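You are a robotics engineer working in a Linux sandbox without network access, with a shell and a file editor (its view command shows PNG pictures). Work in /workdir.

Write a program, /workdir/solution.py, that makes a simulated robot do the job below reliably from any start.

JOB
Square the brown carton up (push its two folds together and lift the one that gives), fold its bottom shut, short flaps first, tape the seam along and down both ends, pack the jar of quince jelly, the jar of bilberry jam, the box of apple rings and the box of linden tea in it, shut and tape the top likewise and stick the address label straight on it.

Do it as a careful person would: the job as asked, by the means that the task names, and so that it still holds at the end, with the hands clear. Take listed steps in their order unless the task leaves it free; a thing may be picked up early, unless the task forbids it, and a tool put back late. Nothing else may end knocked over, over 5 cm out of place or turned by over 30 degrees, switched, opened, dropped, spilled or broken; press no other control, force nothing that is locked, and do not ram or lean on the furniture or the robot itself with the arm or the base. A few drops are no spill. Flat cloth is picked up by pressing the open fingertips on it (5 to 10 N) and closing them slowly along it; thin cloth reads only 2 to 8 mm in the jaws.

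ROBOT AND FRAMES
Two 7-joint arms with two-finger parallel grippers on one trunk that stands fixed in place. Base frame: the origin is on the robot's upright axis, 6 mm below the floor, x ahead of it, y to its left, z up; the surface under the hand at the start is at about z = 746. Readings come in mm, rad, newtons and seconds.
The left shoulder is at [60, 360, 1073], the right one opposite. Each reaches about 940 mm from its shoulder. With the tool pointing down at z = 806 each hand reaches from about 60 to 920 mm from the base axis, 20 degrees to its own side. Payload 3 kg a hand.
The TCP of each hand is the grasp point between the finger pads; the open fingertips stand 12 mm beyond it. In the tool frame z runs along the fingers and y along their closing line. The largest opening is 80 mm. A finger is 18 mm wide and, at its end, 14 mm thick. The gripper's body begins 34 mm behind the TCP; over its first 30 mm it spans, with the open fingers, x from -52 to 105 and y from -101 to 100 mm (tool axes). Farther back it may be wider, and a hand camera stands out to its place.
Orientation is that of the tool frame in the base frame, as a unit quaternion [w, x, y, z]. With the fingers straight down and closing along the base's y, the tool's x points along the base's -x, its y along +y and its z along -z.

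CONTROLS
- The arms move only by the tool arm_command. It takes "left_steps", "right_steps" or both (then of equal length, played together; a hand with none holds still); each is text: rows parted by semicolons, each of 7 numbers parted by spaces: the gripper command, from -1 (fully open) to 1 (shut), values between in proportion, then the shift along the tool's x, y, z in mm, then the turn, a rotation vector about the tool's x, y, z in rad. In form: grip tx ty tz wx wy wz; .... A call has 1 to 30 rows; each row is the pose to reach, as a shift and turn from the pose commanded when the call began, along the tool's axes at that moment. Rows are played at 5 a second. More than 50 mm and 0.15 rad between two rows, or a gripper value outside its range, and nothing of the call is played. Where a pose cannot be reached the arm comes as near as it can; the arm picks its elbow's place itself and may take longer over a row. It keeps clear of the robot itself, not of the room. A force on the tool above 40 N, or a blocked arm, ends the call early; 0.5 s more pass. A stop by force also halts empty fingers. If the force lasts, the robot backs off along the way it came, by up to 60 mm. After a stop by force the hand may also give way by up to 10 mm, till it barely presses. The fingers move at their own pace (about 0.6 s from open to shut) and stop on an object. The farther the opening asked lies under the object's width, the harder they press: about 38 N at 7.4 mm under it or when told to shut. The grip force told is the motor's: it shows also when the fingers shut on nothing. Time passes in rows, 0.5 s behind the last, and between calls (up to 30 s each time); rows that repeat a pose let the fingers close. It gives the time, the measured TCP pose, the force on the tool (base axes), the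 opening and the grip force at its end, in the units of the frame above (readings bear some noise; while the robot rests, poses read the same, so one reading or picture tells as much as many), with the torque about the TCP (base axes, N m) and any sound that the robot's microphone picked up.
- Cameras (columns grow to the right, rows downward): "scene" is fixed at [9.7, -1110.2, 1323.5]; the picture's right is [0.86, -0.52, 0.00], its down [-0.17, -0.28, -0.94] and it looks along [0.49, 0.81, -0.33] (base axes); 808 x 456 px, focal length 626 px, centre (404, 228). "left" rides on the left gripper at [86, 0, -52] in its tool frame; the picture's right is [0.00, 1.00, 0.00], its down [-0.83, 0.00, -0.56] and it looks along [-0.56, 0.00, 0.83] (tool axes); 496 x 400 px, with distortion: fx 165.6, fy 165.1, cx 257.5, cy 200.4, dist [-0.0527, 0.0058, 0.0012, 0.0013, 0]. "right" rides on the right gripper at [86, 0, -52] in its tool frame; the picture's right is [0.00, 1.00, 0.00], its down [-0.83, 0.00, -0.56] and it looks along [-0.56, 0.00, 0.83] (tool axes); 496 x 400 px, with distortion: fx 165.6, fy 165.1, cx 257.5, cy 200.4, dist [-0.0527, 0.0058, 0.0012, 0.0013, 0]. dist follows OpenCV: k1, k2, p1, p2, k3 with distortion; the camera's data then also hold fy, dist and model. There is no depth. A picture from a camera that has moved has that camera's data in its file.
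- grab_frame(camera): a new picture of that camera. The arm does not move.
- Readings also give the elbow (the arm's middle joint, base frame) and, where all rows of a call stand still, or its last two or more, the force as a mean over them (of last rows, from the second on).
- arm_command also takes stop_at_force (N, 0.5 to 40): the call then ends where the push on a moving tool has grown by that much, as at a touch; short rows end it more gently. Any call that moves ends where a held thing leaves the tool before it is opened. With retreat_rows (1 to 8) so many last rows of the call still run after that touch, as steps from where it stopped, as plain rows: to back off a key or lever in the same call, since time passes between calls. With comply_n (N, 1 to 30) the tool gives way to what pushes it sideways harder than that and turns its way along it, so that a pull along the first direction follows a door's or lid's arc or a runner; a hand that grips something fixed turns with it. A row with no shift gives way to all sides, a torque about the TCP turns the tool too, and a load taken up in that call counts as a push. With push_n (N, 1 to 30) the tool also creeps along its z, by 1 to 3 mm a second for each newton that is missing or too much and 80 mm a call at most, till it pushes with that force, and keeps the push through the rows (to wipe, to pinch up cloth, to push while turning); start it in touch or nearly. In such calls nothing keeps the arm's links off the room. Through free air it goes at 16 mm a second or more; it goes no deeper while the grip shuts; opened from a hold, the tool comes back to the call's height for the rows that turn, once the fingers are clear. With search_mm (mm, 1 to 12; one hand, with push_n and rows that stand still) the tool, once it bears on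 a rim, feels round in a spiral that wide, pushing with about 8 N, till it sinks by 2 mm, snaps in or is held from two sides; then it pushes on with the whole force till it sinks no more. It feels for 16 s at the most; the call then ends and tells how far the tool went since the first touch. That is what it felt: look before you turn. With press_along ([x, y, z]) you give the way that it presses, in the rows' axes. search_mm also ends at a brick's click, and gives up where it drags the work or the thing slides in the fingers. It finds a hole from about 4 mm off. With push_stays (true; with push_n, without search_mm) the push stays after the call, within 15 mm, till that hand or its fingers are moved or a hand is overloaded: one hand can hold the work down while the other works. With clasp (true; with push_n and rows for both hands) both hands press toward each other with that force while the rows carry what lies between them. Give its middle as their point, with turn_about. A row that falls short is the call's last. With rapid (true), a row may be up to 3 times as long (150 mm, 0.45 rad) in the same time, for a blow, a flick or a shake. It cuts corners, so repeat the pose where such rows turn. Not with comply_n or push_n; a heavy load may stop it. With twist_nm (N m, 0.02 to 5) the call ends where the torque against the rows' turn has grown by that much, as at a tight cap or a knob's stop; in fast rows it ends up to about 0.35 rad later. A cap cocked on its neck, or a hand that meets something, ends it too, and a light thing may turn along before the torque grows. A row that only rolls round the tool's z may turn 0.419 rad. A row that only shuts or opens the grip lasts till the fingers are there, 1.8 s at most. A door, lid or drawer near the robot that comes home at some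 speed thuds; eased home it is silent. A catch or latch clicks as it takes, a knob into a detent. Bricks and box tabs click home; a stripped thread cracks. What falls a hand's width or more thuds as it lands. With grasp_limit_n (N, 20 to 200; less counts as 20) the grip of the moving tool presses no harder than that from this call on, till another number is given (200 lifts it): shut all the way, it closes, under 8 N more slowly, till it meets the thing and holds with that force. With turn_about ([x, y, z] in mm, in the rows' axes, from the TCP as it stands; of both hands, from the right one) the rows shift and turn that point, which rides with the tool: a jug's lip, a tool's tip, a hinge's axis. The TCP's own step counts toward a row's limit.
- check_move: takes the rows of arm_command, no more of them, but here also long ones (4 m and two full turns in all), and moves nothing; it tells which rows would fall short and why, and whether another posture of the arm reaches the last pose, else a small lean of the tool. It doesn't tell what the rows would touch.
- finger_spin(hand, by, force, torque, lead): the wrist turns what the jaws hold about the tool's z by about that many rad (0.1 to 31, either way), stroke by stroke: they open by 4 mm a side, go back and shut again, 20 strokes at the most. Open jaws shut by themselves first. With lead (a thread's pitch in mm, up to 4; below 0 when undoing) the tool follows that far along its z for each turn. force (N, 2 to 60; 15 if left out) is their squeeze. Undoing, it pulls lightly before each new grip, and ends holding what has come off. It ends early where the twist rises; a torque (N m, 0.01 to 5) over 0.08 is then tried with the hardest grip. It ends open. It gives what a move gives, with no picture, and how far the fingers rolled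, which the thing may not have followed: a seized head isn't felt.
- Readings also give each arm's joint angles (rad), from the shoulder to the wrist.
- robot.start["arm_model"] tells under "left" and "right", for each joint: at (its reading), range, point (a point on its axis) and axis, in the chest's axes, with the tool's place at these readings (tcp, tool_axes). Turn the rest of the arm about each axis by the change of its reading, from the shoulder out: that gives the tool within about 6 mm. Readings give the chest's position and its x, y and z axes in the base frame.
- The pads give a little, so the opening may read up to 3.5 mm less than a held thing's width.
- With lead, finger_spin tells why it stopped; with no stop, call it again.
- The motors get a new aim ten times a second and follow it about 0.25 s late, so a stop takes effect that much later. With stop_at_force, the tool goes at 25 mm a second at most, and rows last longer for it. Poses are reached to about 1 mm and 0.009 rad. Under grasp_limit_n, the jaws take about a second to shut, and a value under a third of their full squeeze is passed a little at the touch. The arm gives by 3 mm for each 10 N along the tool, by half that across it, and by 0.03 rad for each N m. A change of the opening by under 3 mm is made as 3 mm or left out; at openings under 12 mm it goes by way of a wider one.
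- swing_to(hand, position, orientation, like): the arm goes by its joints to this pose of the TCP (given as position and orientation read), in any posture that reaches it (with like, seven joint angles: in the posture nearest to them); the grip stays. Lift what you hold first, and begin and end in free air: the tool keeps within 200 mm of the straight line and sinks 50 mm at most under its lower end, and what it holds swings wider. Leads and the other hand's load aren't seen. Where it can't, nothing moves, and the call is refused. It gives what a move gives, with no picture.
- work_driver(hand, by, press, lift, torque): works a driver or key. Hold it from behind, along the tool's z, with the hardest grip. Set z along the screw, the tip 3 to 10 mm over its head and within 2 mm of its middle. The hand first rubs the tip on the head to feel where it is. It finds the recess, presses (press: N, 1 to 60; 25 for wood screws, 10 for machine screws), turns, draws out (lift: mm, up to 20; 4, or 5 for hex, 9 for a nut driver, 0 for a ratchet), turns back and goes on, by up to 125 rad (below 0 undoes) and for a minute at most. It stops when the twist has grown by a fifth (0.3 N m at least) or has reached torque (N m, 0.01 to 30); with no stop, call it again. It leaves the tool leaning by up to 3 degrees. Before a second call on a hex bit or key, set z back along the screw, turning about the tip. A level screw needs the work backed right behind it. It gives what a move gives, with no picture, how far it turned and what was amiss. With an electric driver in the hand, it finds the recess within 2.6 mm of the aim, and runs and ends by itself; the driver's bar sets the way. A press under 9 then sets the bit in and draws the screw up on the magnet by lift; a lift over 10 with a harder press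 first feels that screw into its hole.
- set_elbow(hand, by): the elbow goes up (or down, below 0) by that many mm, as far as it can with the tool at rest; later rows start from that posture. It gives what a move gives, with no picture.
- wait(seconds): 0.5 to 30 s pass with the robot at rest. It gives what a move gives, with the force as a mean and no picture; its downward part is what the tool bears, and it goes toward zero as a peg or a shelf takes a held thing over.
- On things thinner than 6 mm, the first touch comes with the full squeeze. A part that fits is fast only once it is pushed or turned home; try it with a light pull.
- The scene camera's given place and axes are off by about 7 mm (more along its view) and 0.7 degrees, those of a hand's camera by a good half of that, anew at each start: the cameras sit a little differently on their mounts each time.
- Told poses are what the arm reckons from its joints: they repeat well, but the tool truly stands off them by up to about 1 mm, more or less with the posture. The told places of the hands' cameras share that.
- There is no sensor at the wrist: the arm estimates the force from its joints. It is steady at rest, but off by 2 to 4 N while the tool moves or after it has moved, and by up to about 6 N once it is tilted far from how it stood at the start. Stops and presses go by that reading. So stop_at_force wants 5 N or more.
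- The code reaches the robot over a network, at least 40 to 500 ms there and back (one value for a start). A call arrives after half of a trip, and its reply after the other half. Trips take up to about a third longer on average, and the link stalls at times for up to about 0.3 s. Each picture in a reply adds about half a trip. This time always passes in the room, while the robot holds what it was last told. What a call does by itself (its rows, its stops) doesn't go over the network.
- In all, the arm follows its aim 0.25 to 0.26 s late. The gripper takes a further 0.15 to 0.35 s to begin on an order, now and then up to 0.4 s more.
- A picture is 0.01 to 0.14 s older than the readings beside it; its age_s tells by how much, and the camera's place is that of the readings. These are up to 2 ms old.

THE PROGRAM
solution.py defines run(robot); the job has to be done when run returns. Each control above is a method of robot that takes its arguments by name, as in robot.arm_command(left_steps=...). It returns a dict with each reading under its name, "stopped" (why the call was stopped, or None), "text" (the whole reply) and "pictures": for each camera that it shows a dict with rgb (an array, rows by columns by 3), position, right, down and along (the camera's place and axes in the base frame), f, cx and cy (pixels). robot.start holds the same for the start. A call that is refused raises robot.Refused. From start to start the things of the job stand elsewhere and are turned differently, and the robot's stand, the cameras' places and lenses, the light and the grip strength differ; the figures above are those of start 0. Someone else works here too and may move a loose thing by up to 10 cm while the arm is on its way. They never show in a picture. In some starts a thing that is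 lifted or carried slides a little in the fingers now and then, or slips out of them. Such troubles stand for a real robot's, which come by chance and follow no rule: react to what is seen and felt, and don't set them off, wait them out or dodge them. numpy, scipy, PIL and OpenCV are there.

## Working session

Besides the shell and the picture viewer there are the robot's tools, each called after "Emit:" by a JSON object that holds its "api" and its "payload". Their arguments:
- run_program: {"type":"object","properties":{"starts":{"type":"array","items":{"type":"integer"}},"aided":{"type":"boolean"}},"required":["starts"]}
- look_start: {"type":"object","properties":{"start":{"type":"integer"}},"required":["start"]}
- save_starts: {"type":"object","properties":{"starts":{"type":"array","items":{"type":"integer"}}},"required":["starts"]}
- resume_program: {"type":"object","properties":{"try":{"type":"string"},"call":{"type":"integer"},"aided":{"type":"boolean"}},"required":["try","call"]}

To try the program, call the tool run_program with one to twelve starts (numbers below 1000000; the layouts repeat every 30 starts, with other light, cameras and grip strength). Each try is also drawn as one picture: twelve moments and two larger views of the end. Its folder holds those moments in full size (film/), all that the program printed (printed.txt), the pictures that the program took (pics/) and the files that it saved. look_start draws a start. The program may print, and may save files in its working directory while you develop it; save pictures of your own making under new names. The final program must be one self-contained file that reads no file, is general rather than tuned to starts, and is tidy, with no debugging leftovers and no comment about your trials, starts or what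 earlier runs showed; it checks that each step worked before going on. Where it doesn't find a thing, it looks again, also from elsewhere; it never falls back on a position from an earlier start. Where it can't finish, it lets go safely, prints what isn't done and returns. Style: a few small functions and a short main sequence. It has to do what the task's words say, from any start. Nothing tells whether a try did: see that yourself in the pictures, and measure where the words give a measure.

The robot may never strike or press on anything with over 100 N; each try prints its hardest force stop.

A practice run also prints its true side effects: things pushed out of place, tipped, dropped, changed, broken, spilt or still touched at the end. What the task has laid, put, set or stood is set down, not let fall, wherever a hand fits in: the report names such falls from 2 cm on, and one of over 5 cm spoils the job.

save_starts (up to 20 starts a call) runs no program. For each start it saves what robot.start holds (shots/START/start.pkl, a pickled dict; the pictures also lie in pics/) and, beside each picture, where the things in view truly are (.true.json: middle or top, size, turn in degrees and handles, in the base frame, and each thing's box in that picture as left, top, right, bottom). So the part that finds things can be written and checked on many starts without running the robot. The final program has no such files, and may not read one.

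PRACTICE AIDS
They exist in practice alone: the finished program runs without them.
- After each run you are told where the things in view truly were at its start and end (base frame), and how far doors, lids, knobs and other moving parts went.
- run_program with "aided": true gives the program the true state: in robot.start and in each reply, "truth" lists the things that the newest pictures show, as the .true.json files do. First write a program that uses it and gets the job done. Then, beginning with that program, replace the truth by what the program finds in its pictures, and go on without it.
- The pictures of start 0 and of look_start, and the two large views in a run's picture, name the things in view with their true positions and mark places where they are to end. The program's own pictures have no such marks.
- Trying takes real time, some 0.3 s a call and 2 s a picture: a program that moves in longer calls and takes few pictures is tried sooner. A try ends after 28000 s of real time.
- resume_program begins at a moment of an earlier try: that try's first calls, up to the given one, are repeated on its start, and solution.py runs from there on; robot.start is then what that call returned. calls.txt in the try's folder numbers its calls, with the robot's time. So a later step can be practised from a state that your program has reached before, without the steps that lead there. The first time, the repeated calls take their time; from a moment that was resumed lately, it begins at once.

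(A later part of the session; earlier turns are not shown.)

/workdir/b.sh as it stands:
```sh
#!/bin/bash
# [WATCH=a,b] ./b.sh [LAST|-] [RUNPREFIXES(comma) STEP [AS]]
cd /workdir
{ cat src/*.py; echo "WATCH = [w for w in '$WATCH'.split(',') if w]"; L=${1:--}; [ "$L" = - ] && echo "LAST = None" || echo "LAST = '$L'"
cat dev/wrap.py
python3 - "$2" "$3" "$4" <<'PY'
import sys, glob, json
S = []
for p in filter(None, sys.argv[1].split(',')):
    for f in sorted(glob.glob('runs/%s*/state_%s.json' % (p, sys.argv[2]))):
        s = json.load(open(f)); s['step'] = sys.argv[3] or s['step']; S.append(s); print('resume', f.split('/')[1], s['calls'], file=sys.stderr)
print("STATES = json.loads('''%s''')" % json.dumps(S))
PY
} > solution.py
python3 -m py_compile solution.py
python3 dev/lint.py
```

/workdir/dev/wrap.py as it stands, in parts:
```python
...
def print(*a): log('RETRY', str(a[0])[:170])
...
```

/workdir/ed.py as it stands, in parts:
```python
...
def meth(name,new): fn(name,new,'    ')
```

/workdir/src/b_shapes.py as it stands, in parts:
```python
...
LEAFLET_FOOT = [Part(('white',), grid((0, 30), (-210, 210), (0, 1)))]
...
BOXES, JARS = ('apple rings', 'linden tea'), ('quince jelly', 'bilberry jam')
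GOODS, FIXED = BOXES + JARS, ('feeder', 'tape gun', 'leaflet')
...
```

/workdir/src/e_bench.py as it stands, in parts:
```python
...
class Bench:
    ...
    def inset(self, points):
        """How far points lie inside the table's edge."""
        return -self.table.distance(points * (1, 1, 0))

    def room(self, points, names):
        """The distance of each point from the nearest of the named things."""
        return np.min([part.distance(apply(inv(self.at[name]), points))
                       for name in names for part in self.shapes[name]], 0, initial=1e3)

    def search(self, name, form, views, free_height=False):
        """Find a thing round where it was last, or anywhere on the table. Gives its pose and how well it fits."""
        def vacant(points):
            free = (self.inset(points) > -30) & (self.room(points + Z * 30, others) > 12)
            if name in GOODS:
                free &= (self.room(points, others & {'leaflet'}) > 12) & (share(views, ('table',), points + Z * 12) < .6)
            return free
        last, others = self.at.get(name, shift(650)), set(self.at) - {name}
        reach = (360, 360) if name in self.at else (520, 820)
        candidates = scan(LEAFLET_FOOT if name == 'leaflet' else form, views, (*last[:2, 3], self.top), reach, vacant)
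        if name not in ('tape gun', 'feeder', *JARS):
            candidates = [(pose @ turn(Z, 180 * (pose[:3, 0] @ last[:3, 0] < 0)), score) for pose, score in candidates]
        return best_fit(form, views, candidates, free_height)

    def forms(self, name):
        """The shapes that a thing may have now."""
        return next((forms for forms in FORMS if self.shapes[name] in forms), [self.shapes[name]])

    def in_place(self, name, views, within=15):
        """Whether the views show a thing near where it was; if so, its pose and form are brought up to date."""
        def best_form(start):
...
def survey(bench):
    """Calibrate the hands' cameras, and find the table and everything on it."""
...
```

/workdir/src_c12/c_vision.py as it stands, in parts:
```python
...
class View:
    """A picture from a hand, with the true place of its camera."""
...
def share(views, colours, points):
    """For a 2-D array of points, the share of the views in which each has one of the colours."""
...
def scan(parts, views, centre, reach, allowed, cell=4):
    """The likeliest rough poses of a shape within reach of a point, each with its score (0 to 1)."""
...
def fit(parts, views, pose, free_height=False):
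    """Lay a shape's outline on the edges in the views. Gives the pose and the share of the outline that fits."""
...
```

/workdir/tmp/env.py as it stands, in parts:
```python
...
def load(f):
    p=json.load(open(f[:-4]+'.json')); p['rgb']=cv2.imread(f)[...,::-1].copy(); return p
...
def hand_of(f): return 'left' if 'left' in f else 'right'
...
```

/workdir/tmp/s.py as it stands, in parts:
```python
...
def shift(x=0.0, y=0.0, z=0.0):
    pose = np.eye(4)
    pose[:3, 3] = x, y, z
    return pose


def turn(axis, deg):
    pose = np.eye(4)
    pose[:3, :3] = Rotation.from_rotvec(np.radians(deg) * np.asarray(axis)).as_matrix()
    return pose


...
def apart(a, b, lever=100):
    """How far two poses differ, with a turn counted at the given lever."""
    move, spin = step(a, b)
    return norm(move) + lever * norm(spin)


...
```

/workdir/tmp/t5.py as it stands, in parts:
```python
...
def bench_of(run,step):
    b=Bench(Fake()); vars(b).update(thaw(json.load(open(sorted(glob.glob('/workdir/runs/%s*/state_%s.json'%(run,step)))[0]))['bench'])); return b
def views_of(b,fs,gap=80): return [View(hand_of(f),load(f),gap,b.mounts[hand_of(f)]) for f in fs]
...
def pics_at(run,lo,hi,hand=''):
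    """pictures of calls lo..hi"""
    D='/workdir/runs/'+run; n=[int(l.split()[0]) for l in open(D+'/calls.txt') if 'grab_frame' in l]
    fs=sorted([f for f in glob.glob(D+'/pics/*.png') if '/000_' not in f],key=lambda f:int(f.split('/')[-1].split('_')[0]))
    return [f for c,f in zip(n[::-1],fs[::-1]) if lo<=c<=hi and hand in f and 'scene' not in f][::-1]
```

```bash
cd /workdir && grep -n "best_fit\|scan(" src/*.py; cat src/j_pack.py src/k_label.py src/h_carton.py
```

```text
src/c_vision.py:121:def scan(parts, views, centre, reach, allowed, cell=4):
src/c_vision.py:187:def best_fit(parts, views, candidates, free_height=False):
src/e_bench.py:62:        candidates = scan(LEAFLET_FOOT if name == 'leaflet' else form, views, (*last[:2, 3], self.top), reach, vacant)
src/e_bench.py:65:        return best_fit(form, views, candidates, free_height)
src/k_label.py:56:    rough, _ = next(scan(LABEL, views, place[:3, 3], (160, 160), lambda spots: norm(spots - place[:3, 3], axis=2) < 50))
# ------------------------------------------------------------------ packing


def stow(bench, name, place):
    """Set one of the goods into the open carton, with the hand at place(hand) but for its height. Gives the hand."""
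    arms = bench.arms

    def goal(held):
        pose = bench.at['carton'] @ place(bench.hand_for[name])
        lowest = apply(pose @ held, bench.shapes[name][0].corners)[:, 2].min()
        return above(pose, bench.top + CARD + 2 - lowest)

    def deliver(hand, held):
        bench.travel({hand: above(goal(held), 260)})
        if not bench.unmoved('carton'):
            bench.locate('carton')
            bench.travel({hand: above(goal(held), 260)})
        arms.lead(hand, above(goal(held), 190), above(goal(held), 130), speed=90)
        arms.feel(hand, goal(held), 20)
    carry(bench, name, deliver)
    del bench.at[name]
    hand = bench.hand_for[name]
    arms.grip([hand], arms.gap(hand) + 16)
    arms.lead(hand, above(arms.aimed[hand], 28), speed=50)
    return hand


def pack_box(bench, name):
    """Set a box down with its edge on the far short flap, and push it on to that end of the carton."""
    arms = bench.arms
    hand = stow(bench, name, lambda hand: shift(26, -24 * SIDE[hand]) @ aim(hand, 13))

    def reach(along, height, lean):
        return bench.at['carton'] @ shift(26, along * SIDE[hand], height) @ aim(hand, lean)
    clear = size_of(bench, name)[2] + 32
    arms.lead(hand, reach(17, clear, -6), speed=50, spin=20)
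    arms.grip([hand], 0)
    arms.lead(hand, reach(17, 44, -6), reach(-13, 44, 0), speed=30)
    for gap in (15, 30, 45):
        arms.grip([hand], gap)
    arms.lead(hand, reach(0, 50, 0), reach(0, 220, 0), speed=90)


def pack_jar(bench, name):
    """Stand a jar between the boxes."""
    hand = stow(bench, name, lambda hand: turn(Z, 180 * JARS.index(name)) @ shift(31) @ aim(hand, pitch=-4))
    bench.arms.lead(hand, above(bench.arms.aimed[hand], 140), speed=90)


def pack(bench):
    for name in (*BOXES[::-1], *JARS):
        if name in bench.at:
            bench.locate('carton')
            (pack_box if name in BOXES else pack_jar)(bench, name)
    bench.home()


# ------------------------------------------------------------------ labelling


def take_label(bench):
    """Pinch the end that hangs over the feeder, from the side, and peel the label off. Gives the hand's swivel."""
    arms = bench.arms
    feeder = bench.approach('feeder', lambda: {'left': bench.at['feeder'] @ shift(-20, 0, 200) @ DOWN})
    label = above(feeder, 75.5)
    beside = label @ shift(0, 45, 6)
    swivel = next((angle for angle in range(0, 50, 5) if stretch('left', beside @ label_pinch(angle)) < 695), 50)
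    pinch = label_pinch(swivel)
    arms.opening['left'] = 40
    arms.lead('left', beside @ shift(-20, 5, 100) @ pinch, beside @ pinch)
    arms.lead('left', label @ shift(0, 10, 6) @ pinch, label @ pinch, speed=30)
    arms.grip(['left'], 0)
    arms.lead('left', above(label, 45) @ pinch, label @ shift(-10, 0, 90) @ pinch, speed=30)
    return swivel


def check_label_held(bench, place, pinch):
    """Bring the label over its place, and see from the right hand that it has come along."""
    bench.travel({'left': above(pinch, 40)}, 230)
    bench.travel({'right': place @ shift(60, -20, 240) @ aim('right', pitch=25)})
    if fit(LABEL, bench.look(['right']), place @ shift(0, -2, 48) @ turn(X, 28))[1] < .35:
        raise Failed('the label is not in the hand')


def lay_label(bench, place, swivel):
    """Lay the label's free edge on the carton, hold it there while the left hand lets go, and dab it down."""
    arms, aslant = bench.arms, turn(Z, swivel) @ aim('right', 20, 90)

    def dab(x, y):
        touch = place @ tips((x, y, 0), aslant, 9)
        arms.lead('right', above(arms.aimed['right'], 16), above(touch, 16), speed=80)
        arms.lead('right', above(touch, -3), speed=25)
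        arms.bear(['right'], 3)
    pinch = place @ shift(0, -4, 18) @ label_pinch(swivel, 9)
    check_label_held(bench, place, pinch)
    arms.opening['right'] = 0
    bench.travel({'right': place @ tips((40, -90, 40), aslant)}, 200)
    arms.lead('left', above(pinch, 25), pinch, speed=30)
    dab(40, -20)
    dab(-35 + swivel / 2, -27)
    arms.grip(['left'], 8)
    arms.lead('left', shift(y=45, z=6) @ pinch, speed=20)
    arms.lead('left', shift(y=150, z=100) @ pinch)
    for spot in ((0, 0), (42, -24), (42, 26), (-42, 26)):
        dab(*spot)


def find_label(bench):
    """The label's pose on the carton."""
    views = look_at_ends(bench)
    bench.in_place('carton', views)
    place = bench.at['carton'] @ LABEL_PLACE
    rough, _ = next(scan(LABEL, views, place[:3, 3], (160, 160), lambda spots: norm(spots - place[:3, 3], axis=2) < 50))
    label, quality = fit(LABEL, views, level(*rough[:3, 3], wrap(yaw_of(rough), 180)))
    if quality < .5:
        raise Failed('the label is not on the carton')
    return label


def stick_label(bench):
    slide_shut(bench, TOP_RIM, bench.spots['folding'] @ turn(Z, 90))
    place = look_over(bench) @ LABEL_PLACE
    lay_label(bench, place, take_label(bench))
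    bench.arms.opening = dict.fromkeys(SIDE, 80)
    bench.home()


def press_label(bench):
    """Dab the whole label down with the flat fingertips."""
    arms, label = bench.arms, find_label(bench)
    dabs = [label @ tips((x * (-1) ** row, y, 0), aim('right', 0, 90))
            for row, y in enumerate((-29, -10, 10, 29)) for x in (-42, -14, 14, 42)]
    arms.opening['right'] = 0
    bench.travel({'right': above(dabs[0], 15)}, 200)
    arms.lead('right', above(dabs[0], -2), speed=15)
    depth = (arms.bear(['right'], 3.5)['right'] - dabs[0])[2, 3]
    arms.lead('right', *(above(dab, depth + height) for dab in dabs for height in (11, 0, 0, 11)), speed=25)
    arms.lead('right', above(dabs[-1], 40))
    arms.opening['right'] = 80
    bench.home()
    if abs(wrap(yaw_of(find_label(bench)) - yaw_of(bench.at['carton']), 90)) > 8:
        raise Failed('the label does not lie straight')


# ------------------------------------------------------------------ erecting and shutting the carton


def slide_flat(bench):
    """Slide the flat carton to its spot under the fingertips of both hands."""
    arms, goal = bench.arms, bench.spots['squaring'] @ inv(FLAT_TO_TUBE)
    for _ in range(5):
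        start = bench.locate('carton')
        if apart(start, goal, 200) < 16:
            return
        path = [pose @ inv(start) for pose in slide_path(bench, start, goal) if abs(yaw_of(inv(start) @ pose)) < 110]
        frame = level(*start[:3, 3], -yaw_of(path[-1]) / 2)
        press = both(lambda hand: tips((0, SIDE[hand] * 120, 11), aim(hand, 0, 90)), frame=frame)
        arms.opening = dict.fromkeys(SIDE, 0)
        bench.travel(moved(shift(z=150), press))
        if bench.in_place('carton', bench.look()):
            arms.move(moved(shift(z=12), press))
            arms.move(press, speed=10)
            press = arms.bear(SIDE, 3)
            arms.move(*(moved(change, press) for change in path), speed=90, spin=30)
            bench.at['carton'] = path[-1] @ start
        arms.move(moved(shift(z=30), arms.aimed))
        arms.opening = dict.fromkeys(SIDE, 80)
    raise Failed('the flat carton does not slide to its place')


def square_up(bench):
    """Push the folds together, lift the right one till the walls are square, and tuck a flap in to keep them so."""
    arms = bench.arms
    slide_flat(bench)
    arms.opening = dict.fromkeys(SIDE, 50)
    tube = bench.approach('carton', lambda: both(fold_side, frame=above(bench.at['carton'], 130) @ FLAT_TO_TUBE))
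    tube = tube @ FLAT_TO_TUBE
    arms.move(both(fold_side, frame=above(tube, 12)))
    arms.move(both(fold_side, frame=above(tube, -2)), speed=6)
    arms.bear(SIDE, 2.5)
    felt = {hand: above(tube, (arms.pose(hand) - tube @ fold_side(hand))[2, 3]) for hand in SIDE}

    def push(angle, depth):
        return {hand: felt[hand] @ fold_push(hand, angle, depth) for hand in SIDE}
    arms.move(push(1.2, -10), push(1.2, -3), push(1.2, 5), push(8, 6), speed=12)
    if apart(arms.pose('right'), arms.aimed['right'], 0) < 2:
        raise Failed('the fingers have missed the folds')
    arms.move(*(push(angle, np.interp(angle, (15, 45, 92), (6, 3, 4))) for angle in range(12, 93, 4)), speed=45)
    arms.bear(['right'], 4.5, slack=3)
    arms.lead('left', tube @ shift(y=15, z=3) @ fold_push('left', 92), speed=30)
    arms.opening['left'] = 0
    arms.lead('left', tube @ shift(y=30, z=130) @ fold_push('left', 92), tube @ tips((-50, 190, 220), aim('left', 70)),
              tube @ shift(y=25, z=30) @ flap_tuck(-10))
    arms.call('set_elbow', hand='left', by=300)
    tuck = [tube @ flap_tuck(angle) for angle in range(-10, 81, 15)]
    arms.lead('left', *tuck, speed=50)
    arms.lead('left', *tuck[::-1], tube @ shift(y=40) @ flap_tuck(-10), speed=50)
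    arms.lead('right', tube @ shift(y=-40, z=40) @ fold_push('right', 92), speed=30)
    arms.opening = dict.fromkeys(SIDE, 80)
    bench.expect(TUBE[1], tube)


def roll_over(bench, start, end, spot):
    """Clasp the carton by its end walls, roll it from one (height, roll) to another, and set it down on a spot."""
    arms = bench.arms
    arms.opening = dict.fromkeys(SIDE, 80)
    bench.locate('carton')
    carton = look_over(bench)
    bench.travel(both(clasp, *start, 25, frame=above(carton, 50)), 300)
    arms.move(both(clasp, *start, 11, frame=carton), both(clasp, *start, frame=carton), speed=25)
    arms.move(*(both(clasp, 180, start[1] + t * (end[1] - start[1]), frame=between(carton, spot, t))
                for t in np.linspace(0, 1, 13)), both(clasp, end[0] + 12, end[1], frame=spot), speed=100)
    arms.move(*(both(clasp, *end, off, frame=above(spot, rise)) for off, rise in ((0, 0), (14, 0), (25, 40))), speed=25)
    arms.move(both(clasp, 200, end[1], 40, frame=spot), both(clasp, 330, end[1], 80, frame=spot))


def look_over(bench):
    """Bring the hands over the carton from both sides, and give its pose."""
    height = size_of(bench, 'carton')[2] + 150
    return bench.approach('carton', lambda: both(lambda hand: shift(0, SIDE[hand] * 200, height) @ aim(hand, 0, 45),
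                                                 frame=shift(*bench.at['carton'][:3, 3])))


def stand_up(bench):
    roll_over(bench, (105, -45), (137, 45), bench.spots['folding'] @ shift(16))
    bench.expect(ON_FLAPS[1], bench.spots['folding'])


def turn_over(bench):
    slide_shut(bench, BOTTOM_RIM, bench.spots['folding'])
    roll_over(bench, (105, -180), (85, 0), bench.spots['folding'])
    bench.expect(OPEN, bench.spots['folding'])


def crease(bench, hand, height):
    """Fold a short flap down by its edge, so that it stays half shut."""
    arms = bench.arms
    rim = above(look_over(bench), height)

    def press(*places, **pace):
        arms.lead(hand, *(rim @ edge_press(hand, *place) for place in places), **pace)
    arms.opening[hand] = 0
    bench.home(set(SIDE) - {hand}, 450)
    press((0, -50), (0, -8))
    press((0, 3), speed=20)
    rim = above(rim, (arms.bear([hand], 2.5, slack=6)[hand] - rim @ edge_press(hand, 0, 3))[2, 3])
    press(*((angle, 3 - min(angle, 40) / 30) for angle in range(10, 91, 10)), (90, 8), speed=40)
    press(*((angle, 0) for angle in (90, 75, 60, 45, 35)), (35, -50), speed=80)
    arms.opening[hand] = 80


def pinch_flap(arms, hand):
    arms.grip([hand], 0)
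    if arms.gap(hand) < 1:
        raise Failed('a long flap is not between the fingers')


def fold_shut(bench, height, upright):
    """Crease the short flaps that still stand upright, hold both down, and fold the long ones over them."""
    arms = bench.arms
    bench.locate('carton')
    for hand in upright:
        crease(bench, hand, height)
        bench.locate('carton')
    rim = above(bench.at['carton'], height)
    bench.travel({'left': rim @ short_press('left', 30), 'right': rim @ shift(y=-50, z=25) @ short_press('right', 30)})
    arms.lead('right', above(rim @ short_press('right', 30), 25))
    arms.move(*(both(short_press, angle, frame=rim) for angle in (30, 45, 60, 75, 92)), speed=40)
    arms.lead('right', rim @ long_pinch('right', 10), speed=80)
    pinch_flap(arms, 'right')
    arms.lead('right', *(rim @ long_pinch('right', angle) for angle in (22, 34, 45)), spin=20)
    arms.lead('left', *(rim @ tips(point, aim('left', pitch=22), -9) for point in ((12, 0, 30), (20, 0, 120))), speed=80)
    arms.lead('right', *(rim @ long_pinch('right', angle) for angle in (55, 64, 72)), spin=20)
    arms.lead('left', shift(y=100, z=30) @ arms.aimed['left'], above(rim @ long_pinch('left', 0, 120), 60),
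              rim @ long_pinch('left', 8, 60), rim @ long_pinch('left', 8))
    pinch_flap(arms, 'left')
    arms.lead('left', *(rim @ long_pinch('left', angle) for angle in range(20, 69, 12)), spin=20)
    arms.move(both(long_pinch, 55, frame=rim), both(long_pinch, 36, frame=rim), spin=30)
    arms.grip(SIDE, 30)
    arms.move(both(long_pinch, 36, 60, frame=rim))
    arms.opening = dict.fromkeys(SIDE, 80)


def slide_shut(bench, height, goal):
    """Press the long flaps down with both hands and slide the carton to a goal, unless it is there."""
    arms = bench.arms

    def over(part):
        carton = bench.at['carton']
        return both(long_press, 15, 30, frame=level(*carton[:2, 3], bench.top + height, part * yaw_of(carton)))
    for _ in range(4):
        if apart(bench.locate('carton'), goal, 300) < 20:
            return
        arms.opening = dict.fromkeys(SIDE, 0)
        bench.travel(over(.25), height + 160)
        arms.move(over(.5), over(.75), over(1))
        if bench.in_place('carton', bench.look()):
            start, end = above(bench.at['carton'], height), above(goal, height)
            arms.move(*(both(long_press, angle, frame=start) for angle in (15, 30, 45, 55)), speed=50)
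            arms.move(*(both(long_press, angle, frame=start) for angle in (70, 80, 92)), speed=25)
            press = arms.bear(SIDE, 4.5)
            arms.move(*(moved(between(start, end, t) @ inv(start), press) for t in np.linspace(.1, 1, 10)),
                      speed=100, spin=30)
            bench.at['carton'] = goal
            arms.move(*(both(long_press, angle, frame=end) for angle in (90, 70, 50, 30)), speed=80)
        arms.move(over(1), over(.75), over(.5), over(.25))
        arms.opening = dict.fromkeys(SIDE, 80)
    raise Failed('the carton does not slide to its place')


def fold_bottom(bench):
    fold_shut(bench, BOTTOM_RIM, ['right'])
    bench.expect(BOTTOM_UP, bench.at['carton'])


def fold_top(bench):
    fold_shut(bench, TOP_RIM, ['right', 'left'])
    bench.expect(TOP_UP, bench.at['carton'])
```

```bash
cd /workdir && python3 - <<'E'
from ed import *
meth('search','''    def search(self, name, form, views, free_height=False):
        """Find a thing round where it was last, or anywhere on the table. Gives its pose and how well it fits."""
        last, others = self.at.get(name, shift(650)), set(self.at) - {name}

        def vacant(points):
            free = (self.inset(points) > -30) & (self.room(points + Z * 30, others) > 12)
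            if name not in GOODS:
                return free
            table_hidden = share(views, ('table',), points + Z * 12) < .6
            return free & table_hidden & (self.room(points, others & {'leaflet'}) > 12)

        def refined(rough, score):
            if name not in ('tape gun', 'feeder', *JARS):
                rough = rough @ turn(Z, 180 * (rough[:3, 0] @ last[:3, 0] < 0))
            pose, quality = fit(form, views, rough, free_height)
            return pose, quality * (name not in GOODS or vacant(pose[None, None, :3, 3]).item()), score
        reach = (360, 360) if name in self.at else (520, 820)
        candidates = scan(LEAFLET_FOOT if name == 'leaflet' else form, views, (*last[:2, 3], self.top), reach, vacant)
        return max(itertools.starmap(refined, candidates), key=lambda found: found[1] + found[2] / 2)[:2]
''')
s=open('src/c_vision.py').read()
s=s[:s.index('def best_fit')]
open('src/c_vision.py','w').write(s)
E
sed -n 48,76p src/e_bench.py; tail -5 src/c_vision.py; cd tmp; OMP_NUM_THREADS=1 python3 t83.py | grep -v IndexError; cat > t85.py <<'E'
from t5 import *
from multiprocessing import Pool
cv2.setNumThreads(1)
def test(D):
    run=D.split('/')[-2]
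    try:
        ref=bench_of(run,'make_room' if glob.glob('/workdir/runs/%s/state_make_room.json'%run) else 'drop_g*')
    except Exception: return
    b=bench_of(run,'survey'); fs=pics_at(run,1,20)
    if len(fs)!=14: return run+' n%d'%len(fs)
    vs=[View(hand_of(f),load(f),80,np.eye(4)) for f in fs]
    b.look=lambda:vs[:2]; b.look_around=lambda:vs[2:]
    try: survey(b)
    except Failed as e: return run+str(e)
    return '%s %.1f'%(run,max(apart(b.at[k],ref.at[k],0) for k in b.at))
D={}
for f in sorted(glob.glob('/workdir/runs/0[6-9]*/state_survey.json')+glob.glob('/workdir/runs/10*/state_survey.json')): D[f.split('/')[-2].split('_')[1]]=f
R=[r for r in Pool(8).map(test,list(D.values())) if r]; print(len(R),R)
E
sed -i "s#'/workdir/runs/%s\*/state_%s.json'%(run,step)))\[0\]#'/workdir/runs/%s/state_%s.json'%(run,step)) or glob.glob('/workdir/runs/%s*/state_%s.json'%(run,step)))[0]#" t5.py; time OMP_NUM_THREADS=1 python3 t85.py
```

```text
    def room(self, points, names):
        """The distance of each point from the nearest of the named things."""
        return np.min([part.distance(apply(inv(self.at[name]), points))
                       for name in names for part in self.shapes[name]], 0, initial=1e3)

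    def search(self, name, form, views, free_height=False):
        """Find a thing round where it was last, or anywhere on the table. Gives its pose and how well it fits."""
        last, others = self.at.get(name, shift(650)), set(self.at) - {name}

        def vacant(points):
            free = (self.inset(points) > -30) & (self.room(points + Z * 30, others) > 12)
            if name not in GOODS:
                return free
            table_hidden = share(views, ('table',), points + Z * 12) < .6
            return free & table_hidden & (self.room(points, others & {'leaflet'}) > 12)

        def refined(rough, score):
            if name not in ('tape gun', 'feeder', *JARS):
                rough = rough @ turn(Z, 180 * (rough[:3, 0] @ last[:3, 0] < 0))
            pose, quality = fit(form, views, rough, free_height)
            return pose, quality * (name not in GOODS or vacant(pose[None, None, :3, 3]).item()), score
        reach = (360, 360) if name in self.at else (520, 820)
        candidates = scan(LEAFLET_FOOT if name == 'leaflet' else form, views, (*last[:2, 3], self.top), reach, vacant)
        return max(itertools.starmap(refined, candidates), key=lambda found: found[1] + found[2] / 2)[:2]

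    def forms(self, name):
        """The shapes that a thing may have now."""
        return next((forms for forms in FORMS if self.shapes[name] in forms), [self.shapes[name]])

            change = np.linalg.solve(rates.T @ (weights * rates) + held, rates.T @ (weights * miss))
        pose = pose @ level(*change[:, 0])
    return pose, np.sum(abs(miss - rates @ change) < 1.5) / max(len(found), 30)


75 68
False 102_start28 drop_goods quince jelly (-247, 609, 32, -129, 90) n14 table0.00 pick0 0.00  0.00  0.00 
False 102_start54 drop_goods quince jelly (458, 363, 842, 143, 1) n2 table0.00 pick1 0.00  0.23  0.33 
Still running in the background as job /tmp/bash_jobs.1000/8190d1be8686 (pid 24202).
```

```bash
tail -1 /tmp/bash_jobs.1000/8190d1be8686/stdout; tail -5 /tmp/bash_jobs.1000/8190d1be8686/stderr
```

```text
67 ['102_start0 0.2', '067_start10 0.0', '067_start13 0.0', '101_start2 0.5', '101_start3 0.2', '100_start4 0.0', '100_start6 0.0', '067_start9 0.2', '102_start26 0.2', '067_start11 0.0', '072_start32 0.0', '072_start40 0.0', '072_start43 0.0', '072_start48 0.0', '074_start53 0.0', '102_start54 0.0', '074_start56 0.0', '072_start58 0.0', '074_start14 0.0', '074_start15 0.0', '101_start16 0.2', '074_start17 0.1', '102_start20 0.1', '074_start25 0.0', '075_start31 0.0', '075_start35 0.1', '075_start37 0.0', '075_start38 0.0', '075_start42 0.0', '082_start45 0.0', '086_start46 0.0', '094_start57 0.0', '091_start59 0.0', '082_start60 0.0', '086_start63 0.0', '082_start64 0.1', '082_start71 0.1', '081_start73 0.1', '094_start74 0.0', '091_start77 0.1', '086_start78 0.0', '086_start80 0.1', '086_start81 0.0', '086_start83 0.0', '086_start85 0.0', '091_start86 0.4', '091_start87 0.0', '094_start88 0.1', '094_start89 0.0', '091_start90 0.2', '091_start91 0.0', '091_start92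 0.2', '091_start93 0.0', '094_start100 0.1', '094_start101 0.0', '094_start94 0.0', '094_start95 0.1', '094_start96 0.2', '094_start97 0.0', '094_start98 0.0', '094_start99 0.1', '100_start1 0.0', '101_start105 0.2', '102_start114 0.0', '102_start18 0.0', '102_start23 0.1', '102_start28 0.0']

real	13m1.021s
user	24m6.881s
sys	1m4.220s
```

```bash
cd /workdir && ./b.sh && rm -rf src_c14 && cp -r src src_c14
```

```text
(no output)
```

Emit:
{"api": "run_program", "payload": {"starts": [138,140,144,148,121,122,123,124,125,126,127,128], "aided": true}}

```text
start 138: the program ran to its end; ended at 1374 s after 624 calls; force stops 0; side effects: none; picture: runs/106_start138/film.png
truly, at the start (base frame, mm): brown carton middle [476.0, 29.0, 750.0], turned -85.0 degrees; jar of quince jelly middle [398.0, 298.0, 780.0], turned 101.0 degrees; brown carton inside top [431.0, 25.0, 837.0], turned -85.0 degrees; jar of bilberry jam middle [459.0, -304.0, 780.0], turned 0.0 degrees; box of apple rings middle [367.0, -352.0, 769.0], turned 75.0 degrees; box of linden tea middle [487.0, 275.0, 767.0], turned 41.0 degrees; address label middle [591.0, 269.0, 824.0], turned -85.0 degrees; label feeder middle [617.0, 271.0, 786.0], turned -85.0 degrees; brown carton right top flap middle [583.0, -168.0, 753.0], turned to -0.0 degrees (shut 90.0, open 0.0); brown carton back top flap middle [583.0, -133.0, 760.0], turned to 0.0 degrees (shut 90.0, open 0.0); brown carton right wall middle [493.0, -176.0, 753.0], turned to 2.0 degrees (shut 90.0, open 0.0); brown carton back wall middle [490.0, -141.0, 760.0], turned to 178.0 degrees (shut 90.0, open 0.0); leaflet middle [874.0, -74.0, 881.0], turned -85.0 degrees; brown carton left top flap middle [563.0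, 71.0, 757.0], turned to 0.0 degrees (shut 90.0, open 0.0); blue tape gun middle [551.0, -465.0, 778.0], turned 10.0 degrees; brown carton right bottom flap middle [403.0, -183.0, 753.0], turned to -0.0 degrees (shut 90.0, open 0.0)
truly, at the end (base frame, mm): brown carton middle [449.0, 8.0, 801.0], turned 0.0 degrees; address label middle [449.0, -40.0, 854.0], turned -89.0 degrees; brown carton back top flap middle [457.0, -122.0, 852.0], turned to 89.9 degrees (shut 90.0, open 0.0); brown carton back wall middle [457.0, -166.0, 801.0], turned to 92.3 degrees (shut 90.0, open 0.0); brown carton right top flap middle [532.0, -80.0, 848.0], turned to 89.7 degrees (shut 90.0, open 0.0); brown carton left top flap middle [375.0, -78.0, 848.0], turned to 89.7 degrees (shut 90.0, open 0.0); label feeder middle [617.0, 271.0, 786.0], turned -85.0 degrees; brown carton front top flap middle [450.0, -35.0, 852.0], turned to 90.0 degrees (shut 90.0, open 0.0); blue tape gun middle [564.0, -464.0, 778.0], turned 10.0 degrees; brown carton right wall middle [575.0, -78.0, 801.0], turned to 87.7 degrees (shut 90.0, open 0.0); brown carton back bottom flap middle [457.0, -122.0, 750.0], turned to 90.0 degrees (shut 90.0, open 0.0); brown carton left wall middle [331.0, -80.0, 801.0], turned to 87.7 degrees (shut 90.0, open 0.0)
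truly, parts that move: brown carton right top flap turns from 90 (shut) to 0 (open) degrees: -0 at the start, -0 to 93.3 on the way, 89.7 at the end; brown carton back top flap turns from 90 (shut) to 0 (open) degrees: 0 at the start, -1 to 90.3 on the way, 89.9 at the end; brown carton right wall turns from 90 (shut) to 0 (open) degrees: 2 at the start, 2 to 95 on the way, 87.7 at the end; brown carton back wall turns from 90 (shut) to 0 (open) degrees: 178 at the start, 85 to 178 on the way, 92.3 at the end; brown carton left top flap turns from 90 (shut) to 0 (open) degrees: 0 at the start, 0 to 92.5 on the way, 89.7 at the end; brown carton right bottom flap turns from 90 (shut) to 0 (open) degrees: -0 at the start, -0 to 92.2 on the way, 89.7 at the end; brown carton front top flap turns from 90 (shut) to 0 (open) degrees: 0 at the start, -0.5 to 90.3 on the way, 90 at the end; brown carton left wall turns from 90 (shut) to 0 (open) degrees: 2 at the start, 2 to 95 on the way, 87.7 at the end

start 140: the program ran to its end; ended at 1409 s after 614 calls; force stops 0; side effects: none; picture: runs/106_start140/film.png
truly, at the start (base frame, mm): brown carton middle [485.0, 90.0, 740.0], turned -89.0 degrees; jar of quince jelly middle [476.0, 443.0, 769.0], turned -51.0 degrees; brown carton inside top [441.0, 89.0, 827.0], turned -89.0 degrees; jar of bilberry jam middle [548.0, -238.0, 769.0], turned 100.0 degrees; box of apple rings middle [337.0, -258.0, 758.0], turned 111.0 degrees; box of linden tea middle [480.0, 304.0, 756.0], turned 47.0 degrees; address label middle [623.0, 318.0, 813.0], turned -82.0 degrees; label feeder middle [648.0, 321.0, 776.0], turned -82.0 degrees; brown carton back top flap middle [582.0, -79.0, 750.0],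 turned to 0.0 degrees (shut 90.0, open 0.0); brown carton back wall middle [488.0, -80.0, 750.0], turned to 178.0 degrees (shut 90.0, open 0.0); leaflet middle [771.0, 18.0, 871.0], turned -97.0 degrees; brown carton back bottom flap middle [394.0, -82.0, 750.0], turned to 0.0 degrees (shut 90.0, open 0.0); brown carton front top flap middle [579.0, 91.0, 740.0], turned to 0.0 degrees (shut 90.0, open 0.0); blue tape gun middle [575.0, -406.0, 767.0], turned 19.0 degrees; brown carton left top flap middle [575.0, 126.0, 747.0], turned to 0.0 degrees (shut 90.0, open 0.0); brown carton left wall middle [485.0, 125.0, 747.0], turned to 2.0 degrees (shut 90.0, open 0.0)
truly, at the end (base frame, mm): brown carton middle [467.0, 69.0, 791.0], turned 0.0 degrees; address label middle [472.0, 26.0, 843.0], turned -90.0 degrees; brown carton back top flap middle [474.0, -61.0, 841.0], turned to 90.1 degrees (shut 90.0, open 0.0); brown carton back wall middle [474.0, -104.0, 791.0], turned to 92.3 degrees (shut 90.0, open 0.0); label feeder middle [648.0, 321.0, 776.0], turned -82.0 degrees; blue tape gun middle [585.0, -403.0, 767.0], turned 19.0 degrees; brown carton front top flap middle [467.0, 26.0, 841.0], turned to 90.2 degrees (shut 90.0, open 0.0); brown carton right top flap middle [549.0, -19.0, 837.0], turned to 89.9 degrees (shut 90.0, open 0.0); brown carton left top flap middle [392.0, -16.0, 837.0], turned to 89.9 degrees (shut 90.0, open 0.0); brown carton left wall middle [349.0, -18.0, 791.0], turned to 87.7 degrees (shut 90.0, open 0.0); brown carton right wall middle [592.0, -18.0, 791.0], turned to 87.7 degrees (shut 90.0, open 0.0)
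truly, parts that move: brown carton back top flap turns from 90 (shut) to 0 (open) degrees: 0 at the start, -0.7 to 90.3 on the way, 90.1 at the end; brown carton back wall turns from 90 (shut) to 0 (open) degrees: 178 at the start, 84.8 to 178 on the way, 92.3 at the end; brown carton back bottom flap turns from 90 (shut) to 0 (open) degrees: 0 at the start, -1.5 to 90.3 on the way, 90 at the end; brown carton front top flap turns from 90 (shut) to 0 (open) degrees: 0 at the start, -0.4 to 90.3 on the way, 90.2 at the end; brown carton left top flap turns from 90 (shut) to 0 (open) degrees: 0 at the start, 0 to 92.5 on the way, 89.9 at the end; brown carton left wall turns from 90 (shut) to 0 (open) degrees: 2 at the start, 2 to 95.2 on the way, 87.7 at the end; brown carton left bottom flap turns from 90 (shut) to 0 (open) degrees: 0 at the start, 0 to 90 on the way, 89.7 at the end; brown carton right top flap turns from 90 (shut) to 0 (open) degrees: -0 at the start, -0 to 93.5 on the way, 89.9 at the end

start 144: the program ran to its end; ended at 1561 s after 683 calls; force stops 0; side effects: none; picture: runs/106_start144/film.png
truly, at the start (base frame, mm): brown carton middle [375.0, 50.0, 741.0], turned -3.0 degrees; jar of quince jelly middle [380.0, 400.0, 770.0], turned 142.0 degrees; brown carton inside top [373.0, 6.0, 827.0], turned -3.0 degrees; jar of bilberry jam middle [527.0, -188.0, 770.0], turned 90.0 degrees; box of apple rings middle [317.0, -299.0, 759.0], turned -73.0 degrees; box of linden tea middle [306.0, 293.0, 757.0], turned -6.0 degrees; address label middle [499.0, 383.0, 814.0], turned -119.0 degrees; label feeder middle [521.0, 370.0, 776.0], turned -119.0 degrees; leaflet middle [814.0, -107.0, 872.0], turned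 -94.0 degrees; brown carton back bottom flap middle [540.0, -52.0, 750.0], turned to 0.0 degrees (shut 90.0, open 0.0); brown carton right bottom flap middle [575.0, -50.0, 744.0], turned to -0.0 degrees (shut 90.0, open 0.0); brown carton back top flap middle [550.0, 135.0, 750.0], turned to 0.0 degrees (shut 90.0, open 0.0); brown carton back wall middle [545.0, 41.0, 750.0], turned to 178.0 degrees (shut 90.0, open 0.0); brown carton front top flap middle [380.0, 144.0, 741.0], turned to 0.0 degrees (shut 90.0, open 0.0); brown carton right top flap middle [585.0, 129.0, 744.0], turned to -0.0 degrees (shut 90.0, open 0.0); brown carton left top flap middle [345.0, 142.0, 748.0], turned to 0.0 degrees (shut 90.0, open 0.0)
truly, at the end (base frame, mm): brown carton middle [440.0, 19.0, 791.0], turned 0.0 degrees; address label middle [445.0, -24.0, 844.0], turned -89.0 degrees; brown carton back top flap middle [447.0, -111.0, 842.0], turned to 90.1 degrees (shut 90.0, open 0.0); label feeder middle [521.0, 370.0, 776.0], turned -119.0 degrees; brown carton back wall middle [447.0, -155.0, 791.0], turned to 92.3 degrees (shut 90.0, open 0.0); brown carton right top flap middle [522.0, -69.0, 838.0], turned to 89.9 degrees (shut 90.0, open 0.0); brown carton left top flap middle [365.0, -67.0, 838.0], turned to 89.9 degrees (shut 90.0, open 0.0); blue tape gun middle [478.0, -439.0, 768.0], turned -8.0 degrees; brown carton front top flap middle [440.0, -24.0, 842.0], turned to 90.2 degrees (shut 90.0, open 0.0); brown carton right wall middle [565.0, -67.0, 791.0], turned to 87.7 degrees (shut 90.0, open 0.0); brown carton back bottom flap middle [447.0, -111.0, 741.0], turned to 90.0 degrees (shut 90.0, open 0.0); brown carton left wall middle [321.0, -68.0, 791.0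], turned to 87.7 degrees (shut 90.0, open 0.0)
truly, parts that move: brown carton back bottom flap turns from 90 (shut) to 0 (open) degrees: 0 at the start, -1.5 to 90.3 on the way, 90 at the end; brown carton right bottom flap turns from 90 (shut) to 0 (open) degrees: -0 at the start, -0.1 to 91.3 on the way, 89.7 at the end; brown carton back top flap turns from 90 (shut) to 0 (open) degrees: 0 at the start, -0.3 to 90.3 on the way, 90.1 at the end; brown carton back wall turns from 90 (shut) to 0 (open) degrees: 178 at the start, 85.2 to 178 on the way, 92.3 at the end; brown carton front top flap turns from 90 (shut) to 0 (open) degrees: 0 at the start, -0.7 to 90.3 on the way, 90.2 at the end; brown carton right top flap turns from 90 (shut) to 0 (open) degrees: -0 at the start, -0 to 93.7 on the way, 89.9 at the end; brown carton left top flap turns from 90 (shut) to 0 (open) degrees: 0 at the start, 0 to 93.1 on the way, 89.9 at the end; brown carton front bottom flap turns from 90 (shut) to 0 (open) degrees: 0 at the start, -2.1 to 90.3 on the way, 90 at the end

start 148: the program ran to its end; ended at 1450 s after 610 calls; force stops 0; side effects: none; picture: runs/106_start148/film.png
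truly, at the start (base frame, mm): jar of quince jelly middle [324.0, 390.0, 768.0], turned -41.0 degrees; brown carton inside top [481.0, 112.0, 826.0], turned -120.0 degrees; jar of bilberry jam middle [474.0, -291.0, 769.0], turned -93.0 degrees; box of apple rings middle [351.0, -273.0, 757.0], turned -68.0 degrees; box of linden tea middle [340.0, 213.0, 755.0], turned -103.0 degrees; address label middle [580.0, 324.0, 813.0], turned -101.0 degrees; brown carton back top flap middle [515.0, -104.0, 749.0], turned to 0.0 degrees (shut 90.0, open 0.0); brown carton back wall middle [434.0, -57.0, 749.0], turned to 178.0 degrees (shut 90.0, open 0.0); brown carton back bottom flap middle [353.0, -9.0, 749.0], turned to 0.0 degrees (shut 90.0, open 0.0); label feeder middle [605.0, 319.0, 775.0], turned -101.0 degrees; brown carton front top flap middle [601.0, 42.0, 739.0], turned to 0.0 degrees (shut 90.0, open 0.0); brown carton left bottom flap middle [460.0, 165.0, 746.0], turned to 0.0 degrees (shut 90.0, open 0.0); brown carton left top flap middle [615.0, 74.0, 746.0], turned to 0.0 degrees (shut 90.0, open 0.0); brown carton left wall middle [538.0, 120.0, 746.0], turned to 2.0 degrees (shut 90.0, open 0.0); leaflet middle [785.0, -63.0, 870.0], turned -105.0 degrees; brown carton front bottom flap middle [439.0, 137.0, 739.0], turned to 0.0 degrees (shut 90.0, open 0.0)
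truly, at the end (base frame, mm): brown carton middle [439.0, 78.0, 790.0], turned 0.0 degrees; address label middle [445.0, 34.0, 843.0], turned -89.0 degrees; label feeder middle [605.0, 319.0, 775.0], turned -101.0 degrees; brown carton back top flap middle [447.0, -52.0, 841.0], turned to 89.9 degrees (shut 90.0, open 0.0); brown carton back wall middle [447.0, -95.0, 790.0], turned to 92.3 degrees (shut 90.0, open 0.0); brown carton front top flap middle [440.0, 35.0, 841.0], turned to 90.0 degrees (shut 90.0, open 0.0); blue tape gun middle [483.0, -463.0, 766.0], turned -22.0 degrees; brown carton right top flap middle [522.0, -9.0, 837.0], turned to 89.7 degrees (shut 90.0, open 0.0); brown carton left top flap middle [364.0, -7.0, 837.0], turned to 89.7 degrees (shut 90.0, open 0.0); brown carton right wall middle [565.0, -8.0, 790.0], turned to 87.7 degrees (shut 90.0, open 0.0); brown carton left wall middle [321.0, -9.0, 790.0], turned to 87.7 degrees (shut 90.0, open 0.0)
truly, parts that move: brown carton back top flap turns from 90 (shut) to 0 (open) degrees: 0 at the start, -0.3 to 90.3 on the way, 89.9 at the end; brown carton back wall turns from 90 (shut) to 0 (open) degrees: 178 at the start, 84.9 to 178 on the way, 92.3 at the end; brown carton back bottom flap turns from 90 (shut) to 0 (open) degrees: 0 at the start, -1.5 to 90.3 on the way, 90 at the end; brown carton front top flap turns from 90 (shut) to 0 (open) degrees: 0 at the start, -1.2 to 90.3 on the way, 90 at the end; brown carton left bottom flap turns from 90 (shut) to 0 (open) degrees: 0 at the start, 0 to 90 on the way, 89.7 at the end; brown carton left top flap turns from 90 (shut) to 0 (open) degrees: 0 at the start, 0 to 92.5 on the way, 89.7 at the end; brown carton left wall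 turns from 90 (shut) to 0 (open) degrees: 2 at the start, 2 to 95.1 on the way, 87.7 at the end; brown carton front bottom flap turns from 90 (shut) to 0 (open) degrees: 0 at the start, -1.9 to 90.3 on the way, 90 at the end

start 121: the program ran to its end; ended at 1411 s after 614 calls; force stops 0; side effects: none; picture: runs/106_start121/film.png
truly, at the start (base frame, mm): brown carton middle [519.0, -6.0, 749.0], turned -94.0 degrees; jar of quince jelly middle [420.0, 257.0, 779.0], turned 8.0 degrees; brown carton inside top [475.0, -2.0, 836.0], turned -94.0 degrees; jar of bilberry jam middle [479.0, -364.0, 779.0], turned -35.0 degrees; box of apple rings middle [337.0, -310.0, 768.0], turned -105.0 degrees; box of linden tea middle [548.0, 176.0, 766.0], turned -24.0 degrees; address label middle [606.0, 296.0, 823.0], turned -85.0 degrees; leaflet middle [794.0, -281.0, 880.0], turned -99.0 degrees; brown carton back top flap middle [600.0, -182.0, 759.0], turned to 0.0 degrees (shut 90.0, open 0.0); label feeder middle [632.0, 298.0, 785.0], turned -85.0 degrees; brown carton back wall middle [507.0, -175.0, 759.0], turned to 178.0 degrees (shut 90.0, open 0.0); brown carton right wall middle [504.0, -210.0, 752.0], turned to 2.0 degrees (shut 90.0, open 0.0); brown carton back bottom flap middle [413.0, -168.0, 759.0], turned to 0.0 degrees (shut 90.0, open 0.0); brown carton left wall middle [522.0, 29.0, 756.0], turned to 2.0 degrees (shut 90.0, open 0.0); brown carton right bottom flap middle [414.0, -204.0, 752.0], turned to -0.0 degrees (shut 90.0, open 0.0); brown carton left top flap middle [611.0, 23.0, 756.0], turned to 0.0 degrees (shut 90.0, open 0.0)
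truly, at the end (base frame, mm): brown carton middle [469.0, 38.0, 800.0], turned 1.0 degrees; address label middle [474.0, -7.0, 853.0], turned -89.0 degrees; brown carton back top flap middle [477.0, -92.0, 851.0], turned to 89.8 degrees (shut 90.0, open 0.0); brown carton back wall middle [478.0, -135.0, 800.0], turned to 92.3 degrees (shut 90.0, open 0.0); label feeder middle [632.0, 298.0, 785.0], turned -85.0 degrees; brown carton left top flap middle [395.0, -48.0, 847.0], turned to 89.7 degrees (shut 90.0, open 0.0); brown carton right top flap middle [552.0, -49.0, 847.0], turned to 89.7 degrees (shut 90.0, open 0.0); brown carton front top flap middle [470.0, -5.0, 851.0], turned to 90.0 degrees (shut 90.0, open 0.0); brown carton back bottom flap middle [477.0, -92.0, 749.0], turned to 90.0 degrees (shut 90.0, open 0.0); brown carton left wall middle [352.0, -50.0, 800.0], turned to 87.7 degrees (shut 90.0, open 0.0); brown carton right wall middle [595.0, -47.0, 800.0], turned to 87.7 degrees (shut 90.0, open 0.0); blue tape gun middle [490.0, -539.0, 777.0], turned -3.0 degrees; leaflet middle [794.0, -281.0, 880.0], turned -99.0 degrees
truly, parts that move: brown carton back top flap turns from 90 (shut) to 0 (open) degrees: 0 at the start, -1.8 to 90.3 on the way, 89.8 at the end; brown carton back wall turns from 90 (shut) to 0 (open) degrees: 178 at the start, 85.5 to 178 on the way, 92.3 at the end; brown carton right wall turns from 90 (shut) to 0 (open) degrees: 2 at the start, 2 to 94.5 on the way, 87.7 at the end; brown carton back bottom flap turns from 90 (shut) to 0 (open) degrees: 0 at the start, -1.5 to 90.3 on the way, 90 at the end; brown carton left wall turns from 90 (shut) to 0 (open) degrees: 2 at the start, 2 to 94.5 on the way, 87.7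 at the end; brown carton right bottom flap turns from 90 (shut) to 0 (open) degrees: -0 at the start, -0 to 91.5 on the way, 89.7 at the end; brown carton left top flap turns from 90 (shut) to 0 (open) degrees: 0 at the start, 0 to 91.8 on the way, 89.7 at the end; brown carton right top flap turns from 90 (shut) to 0 (open) degrees: -0 at the start, -0 to 93.7 on the way, 89.7 at the end

start 122: the program ran to its end; ended at 1248 s after 594 calls; force stops 0; side effects: none; picture: runs/106_start122/film.png
truly, at the start (base frame, mm): brown carton middle [469.0, -71.0, 733.0], turned 2.0 degrees; jar of quince jelly middle [386.0, 203.0, 762.0], turned -160.0 degrees; brown carton inside top [470.0, -115.0, 820.0], turned 2.0 degrees; jar of bilberry jam middle [660.0, -278.0, 762.0], turned -91.0 degrees; box of apple rings middle [373.0, -291.0, 751.0], turned -16.0 degrees; box of linden tea middle [572.0, 311.0, 749.0], turned -48.0 degrees; address label middle [675.0, 151.0, 806.0], turned -67.0 degrees; brown carton front top flap middle [466.0, 23.0, 733.0], turned to 0.0 degrees (shut 90.0, open 0.0); brown carton left top flap middle [431.0, 18.0, 740.0], turned to 0.0 degrees (shut 90.0, open 0.0); brown carton left bottom flap middle [437.0, -162.0, 740.0], turned to 0.0 degrees (shut 90.0, open 0.0); label feeder middle [698.0, 161.0, 769.0], turned -67.0 degrees; brown carton front bottom flap middle [472.0, -165.0, 733.0], turned to 0.0 degrees (shut 90.0, open 0.0); brown carton back top flap middle [636.0, 28.0, 743.0], turned to 0.0 degrees (shut 90.0, open 0.0); brown carton back bottom flap middle [642.0, -159.0, 743.0], turned to 0.0 degrees (shut 90.0, open 0.0); brown carton left wall middle [434.0, -72.0, 740.0],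 turned to 2.0 degrees (shut 90.0, open 0.0); blue tape gun middle [618.0, -495.0, 760.0], turned -3.0 degrees
truly, at the end (base frame, mm): brown carton middle [481.0, 86.0, 783.0], turned 0.0 degrees; address label middle [479.0, 41.0, 836.0], turned -91.0 degrees; brown carton back top flap middle [487.0, -44.0, 834.0], turned to 89.9 degrees (shut 90.0, open 0.0); brown carton front top flap middle [481.0, 43.0, 834.0], turned to 90.0 degrees (shut 90.0, open 0.0); brown carton back wall middle [486.0, -88.0, 784.0], turned to 92.3 degrees (shut 90.0, open 0.0); brown carton left top flap middle [405.0, 1.0, 830.0], turned to 89.7 degrees (shut 90.0, open 0.0); brown carton right top flap middle [562.0, -3.0, 830.0], turned to 89.7 degrees (shut 90.0, open 0.0); label feeder middle [698.0, 161.0, 769.0], turned -67.0 degrees; blue tape gun middle [628.0, -496.0, 760.0], turned -3.0 degrees; brown carton left wall middle [362.0, 0.0, 784.0], turned to 87.7 degrees (shut 90.0, open 0.0); brown carton right wall middle [606.0, -2.0, 784.0], turned to 87.7 degrees (shut 90.0, open 0.0)
truly, parts that move: brown carton front top flap turns from 90 (shut) to 0 (open) degrees: 0 at the start, -0.7 to 90.3 on the way, 90 at the end; brown carton left top flap turns from 90 (shut) to 0 (open) degrees: 0 at the start, 0 to 92.4 on the way, 89.7 at the end; brown carton left bottom flap turns from 90 (shut) to 0 (open) degrees: 0 at the start, 0 to 90 on the way, 89.7 at the end; brown carton front bottom flap turns from 90 (shut) to 0 (open) degrees: 0 at the start, -2.3 to 90.3 on the way, 90 at the end; brown carton back top flap turns from 90 (shut) to 0 (open) degrees: 0 at the start, -0.4 to 90.3 on the way, 89.9 at the end; brown carton back bottom flap turns from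 90 (shut) to 0 (open) degrees: 0 at the start, -1.5 to 90.3 on the way, 90 at the end; brown carton left wall turns from 90 (shut) to 0 (open) degrees: 2 at the start, 2 to 94.7 on the way, 87.7 at the end; brown carton right bottom flap turns from 90 (shut) to 0 (open) degrees: -0 at the start, -0.1 to 93.5 on the way, 89.7 at the end

start 123: the program ran to its end; ended at 1275 s after 634 calls; force stops 0; side effects: none; picture: runs/106_start123/film.png
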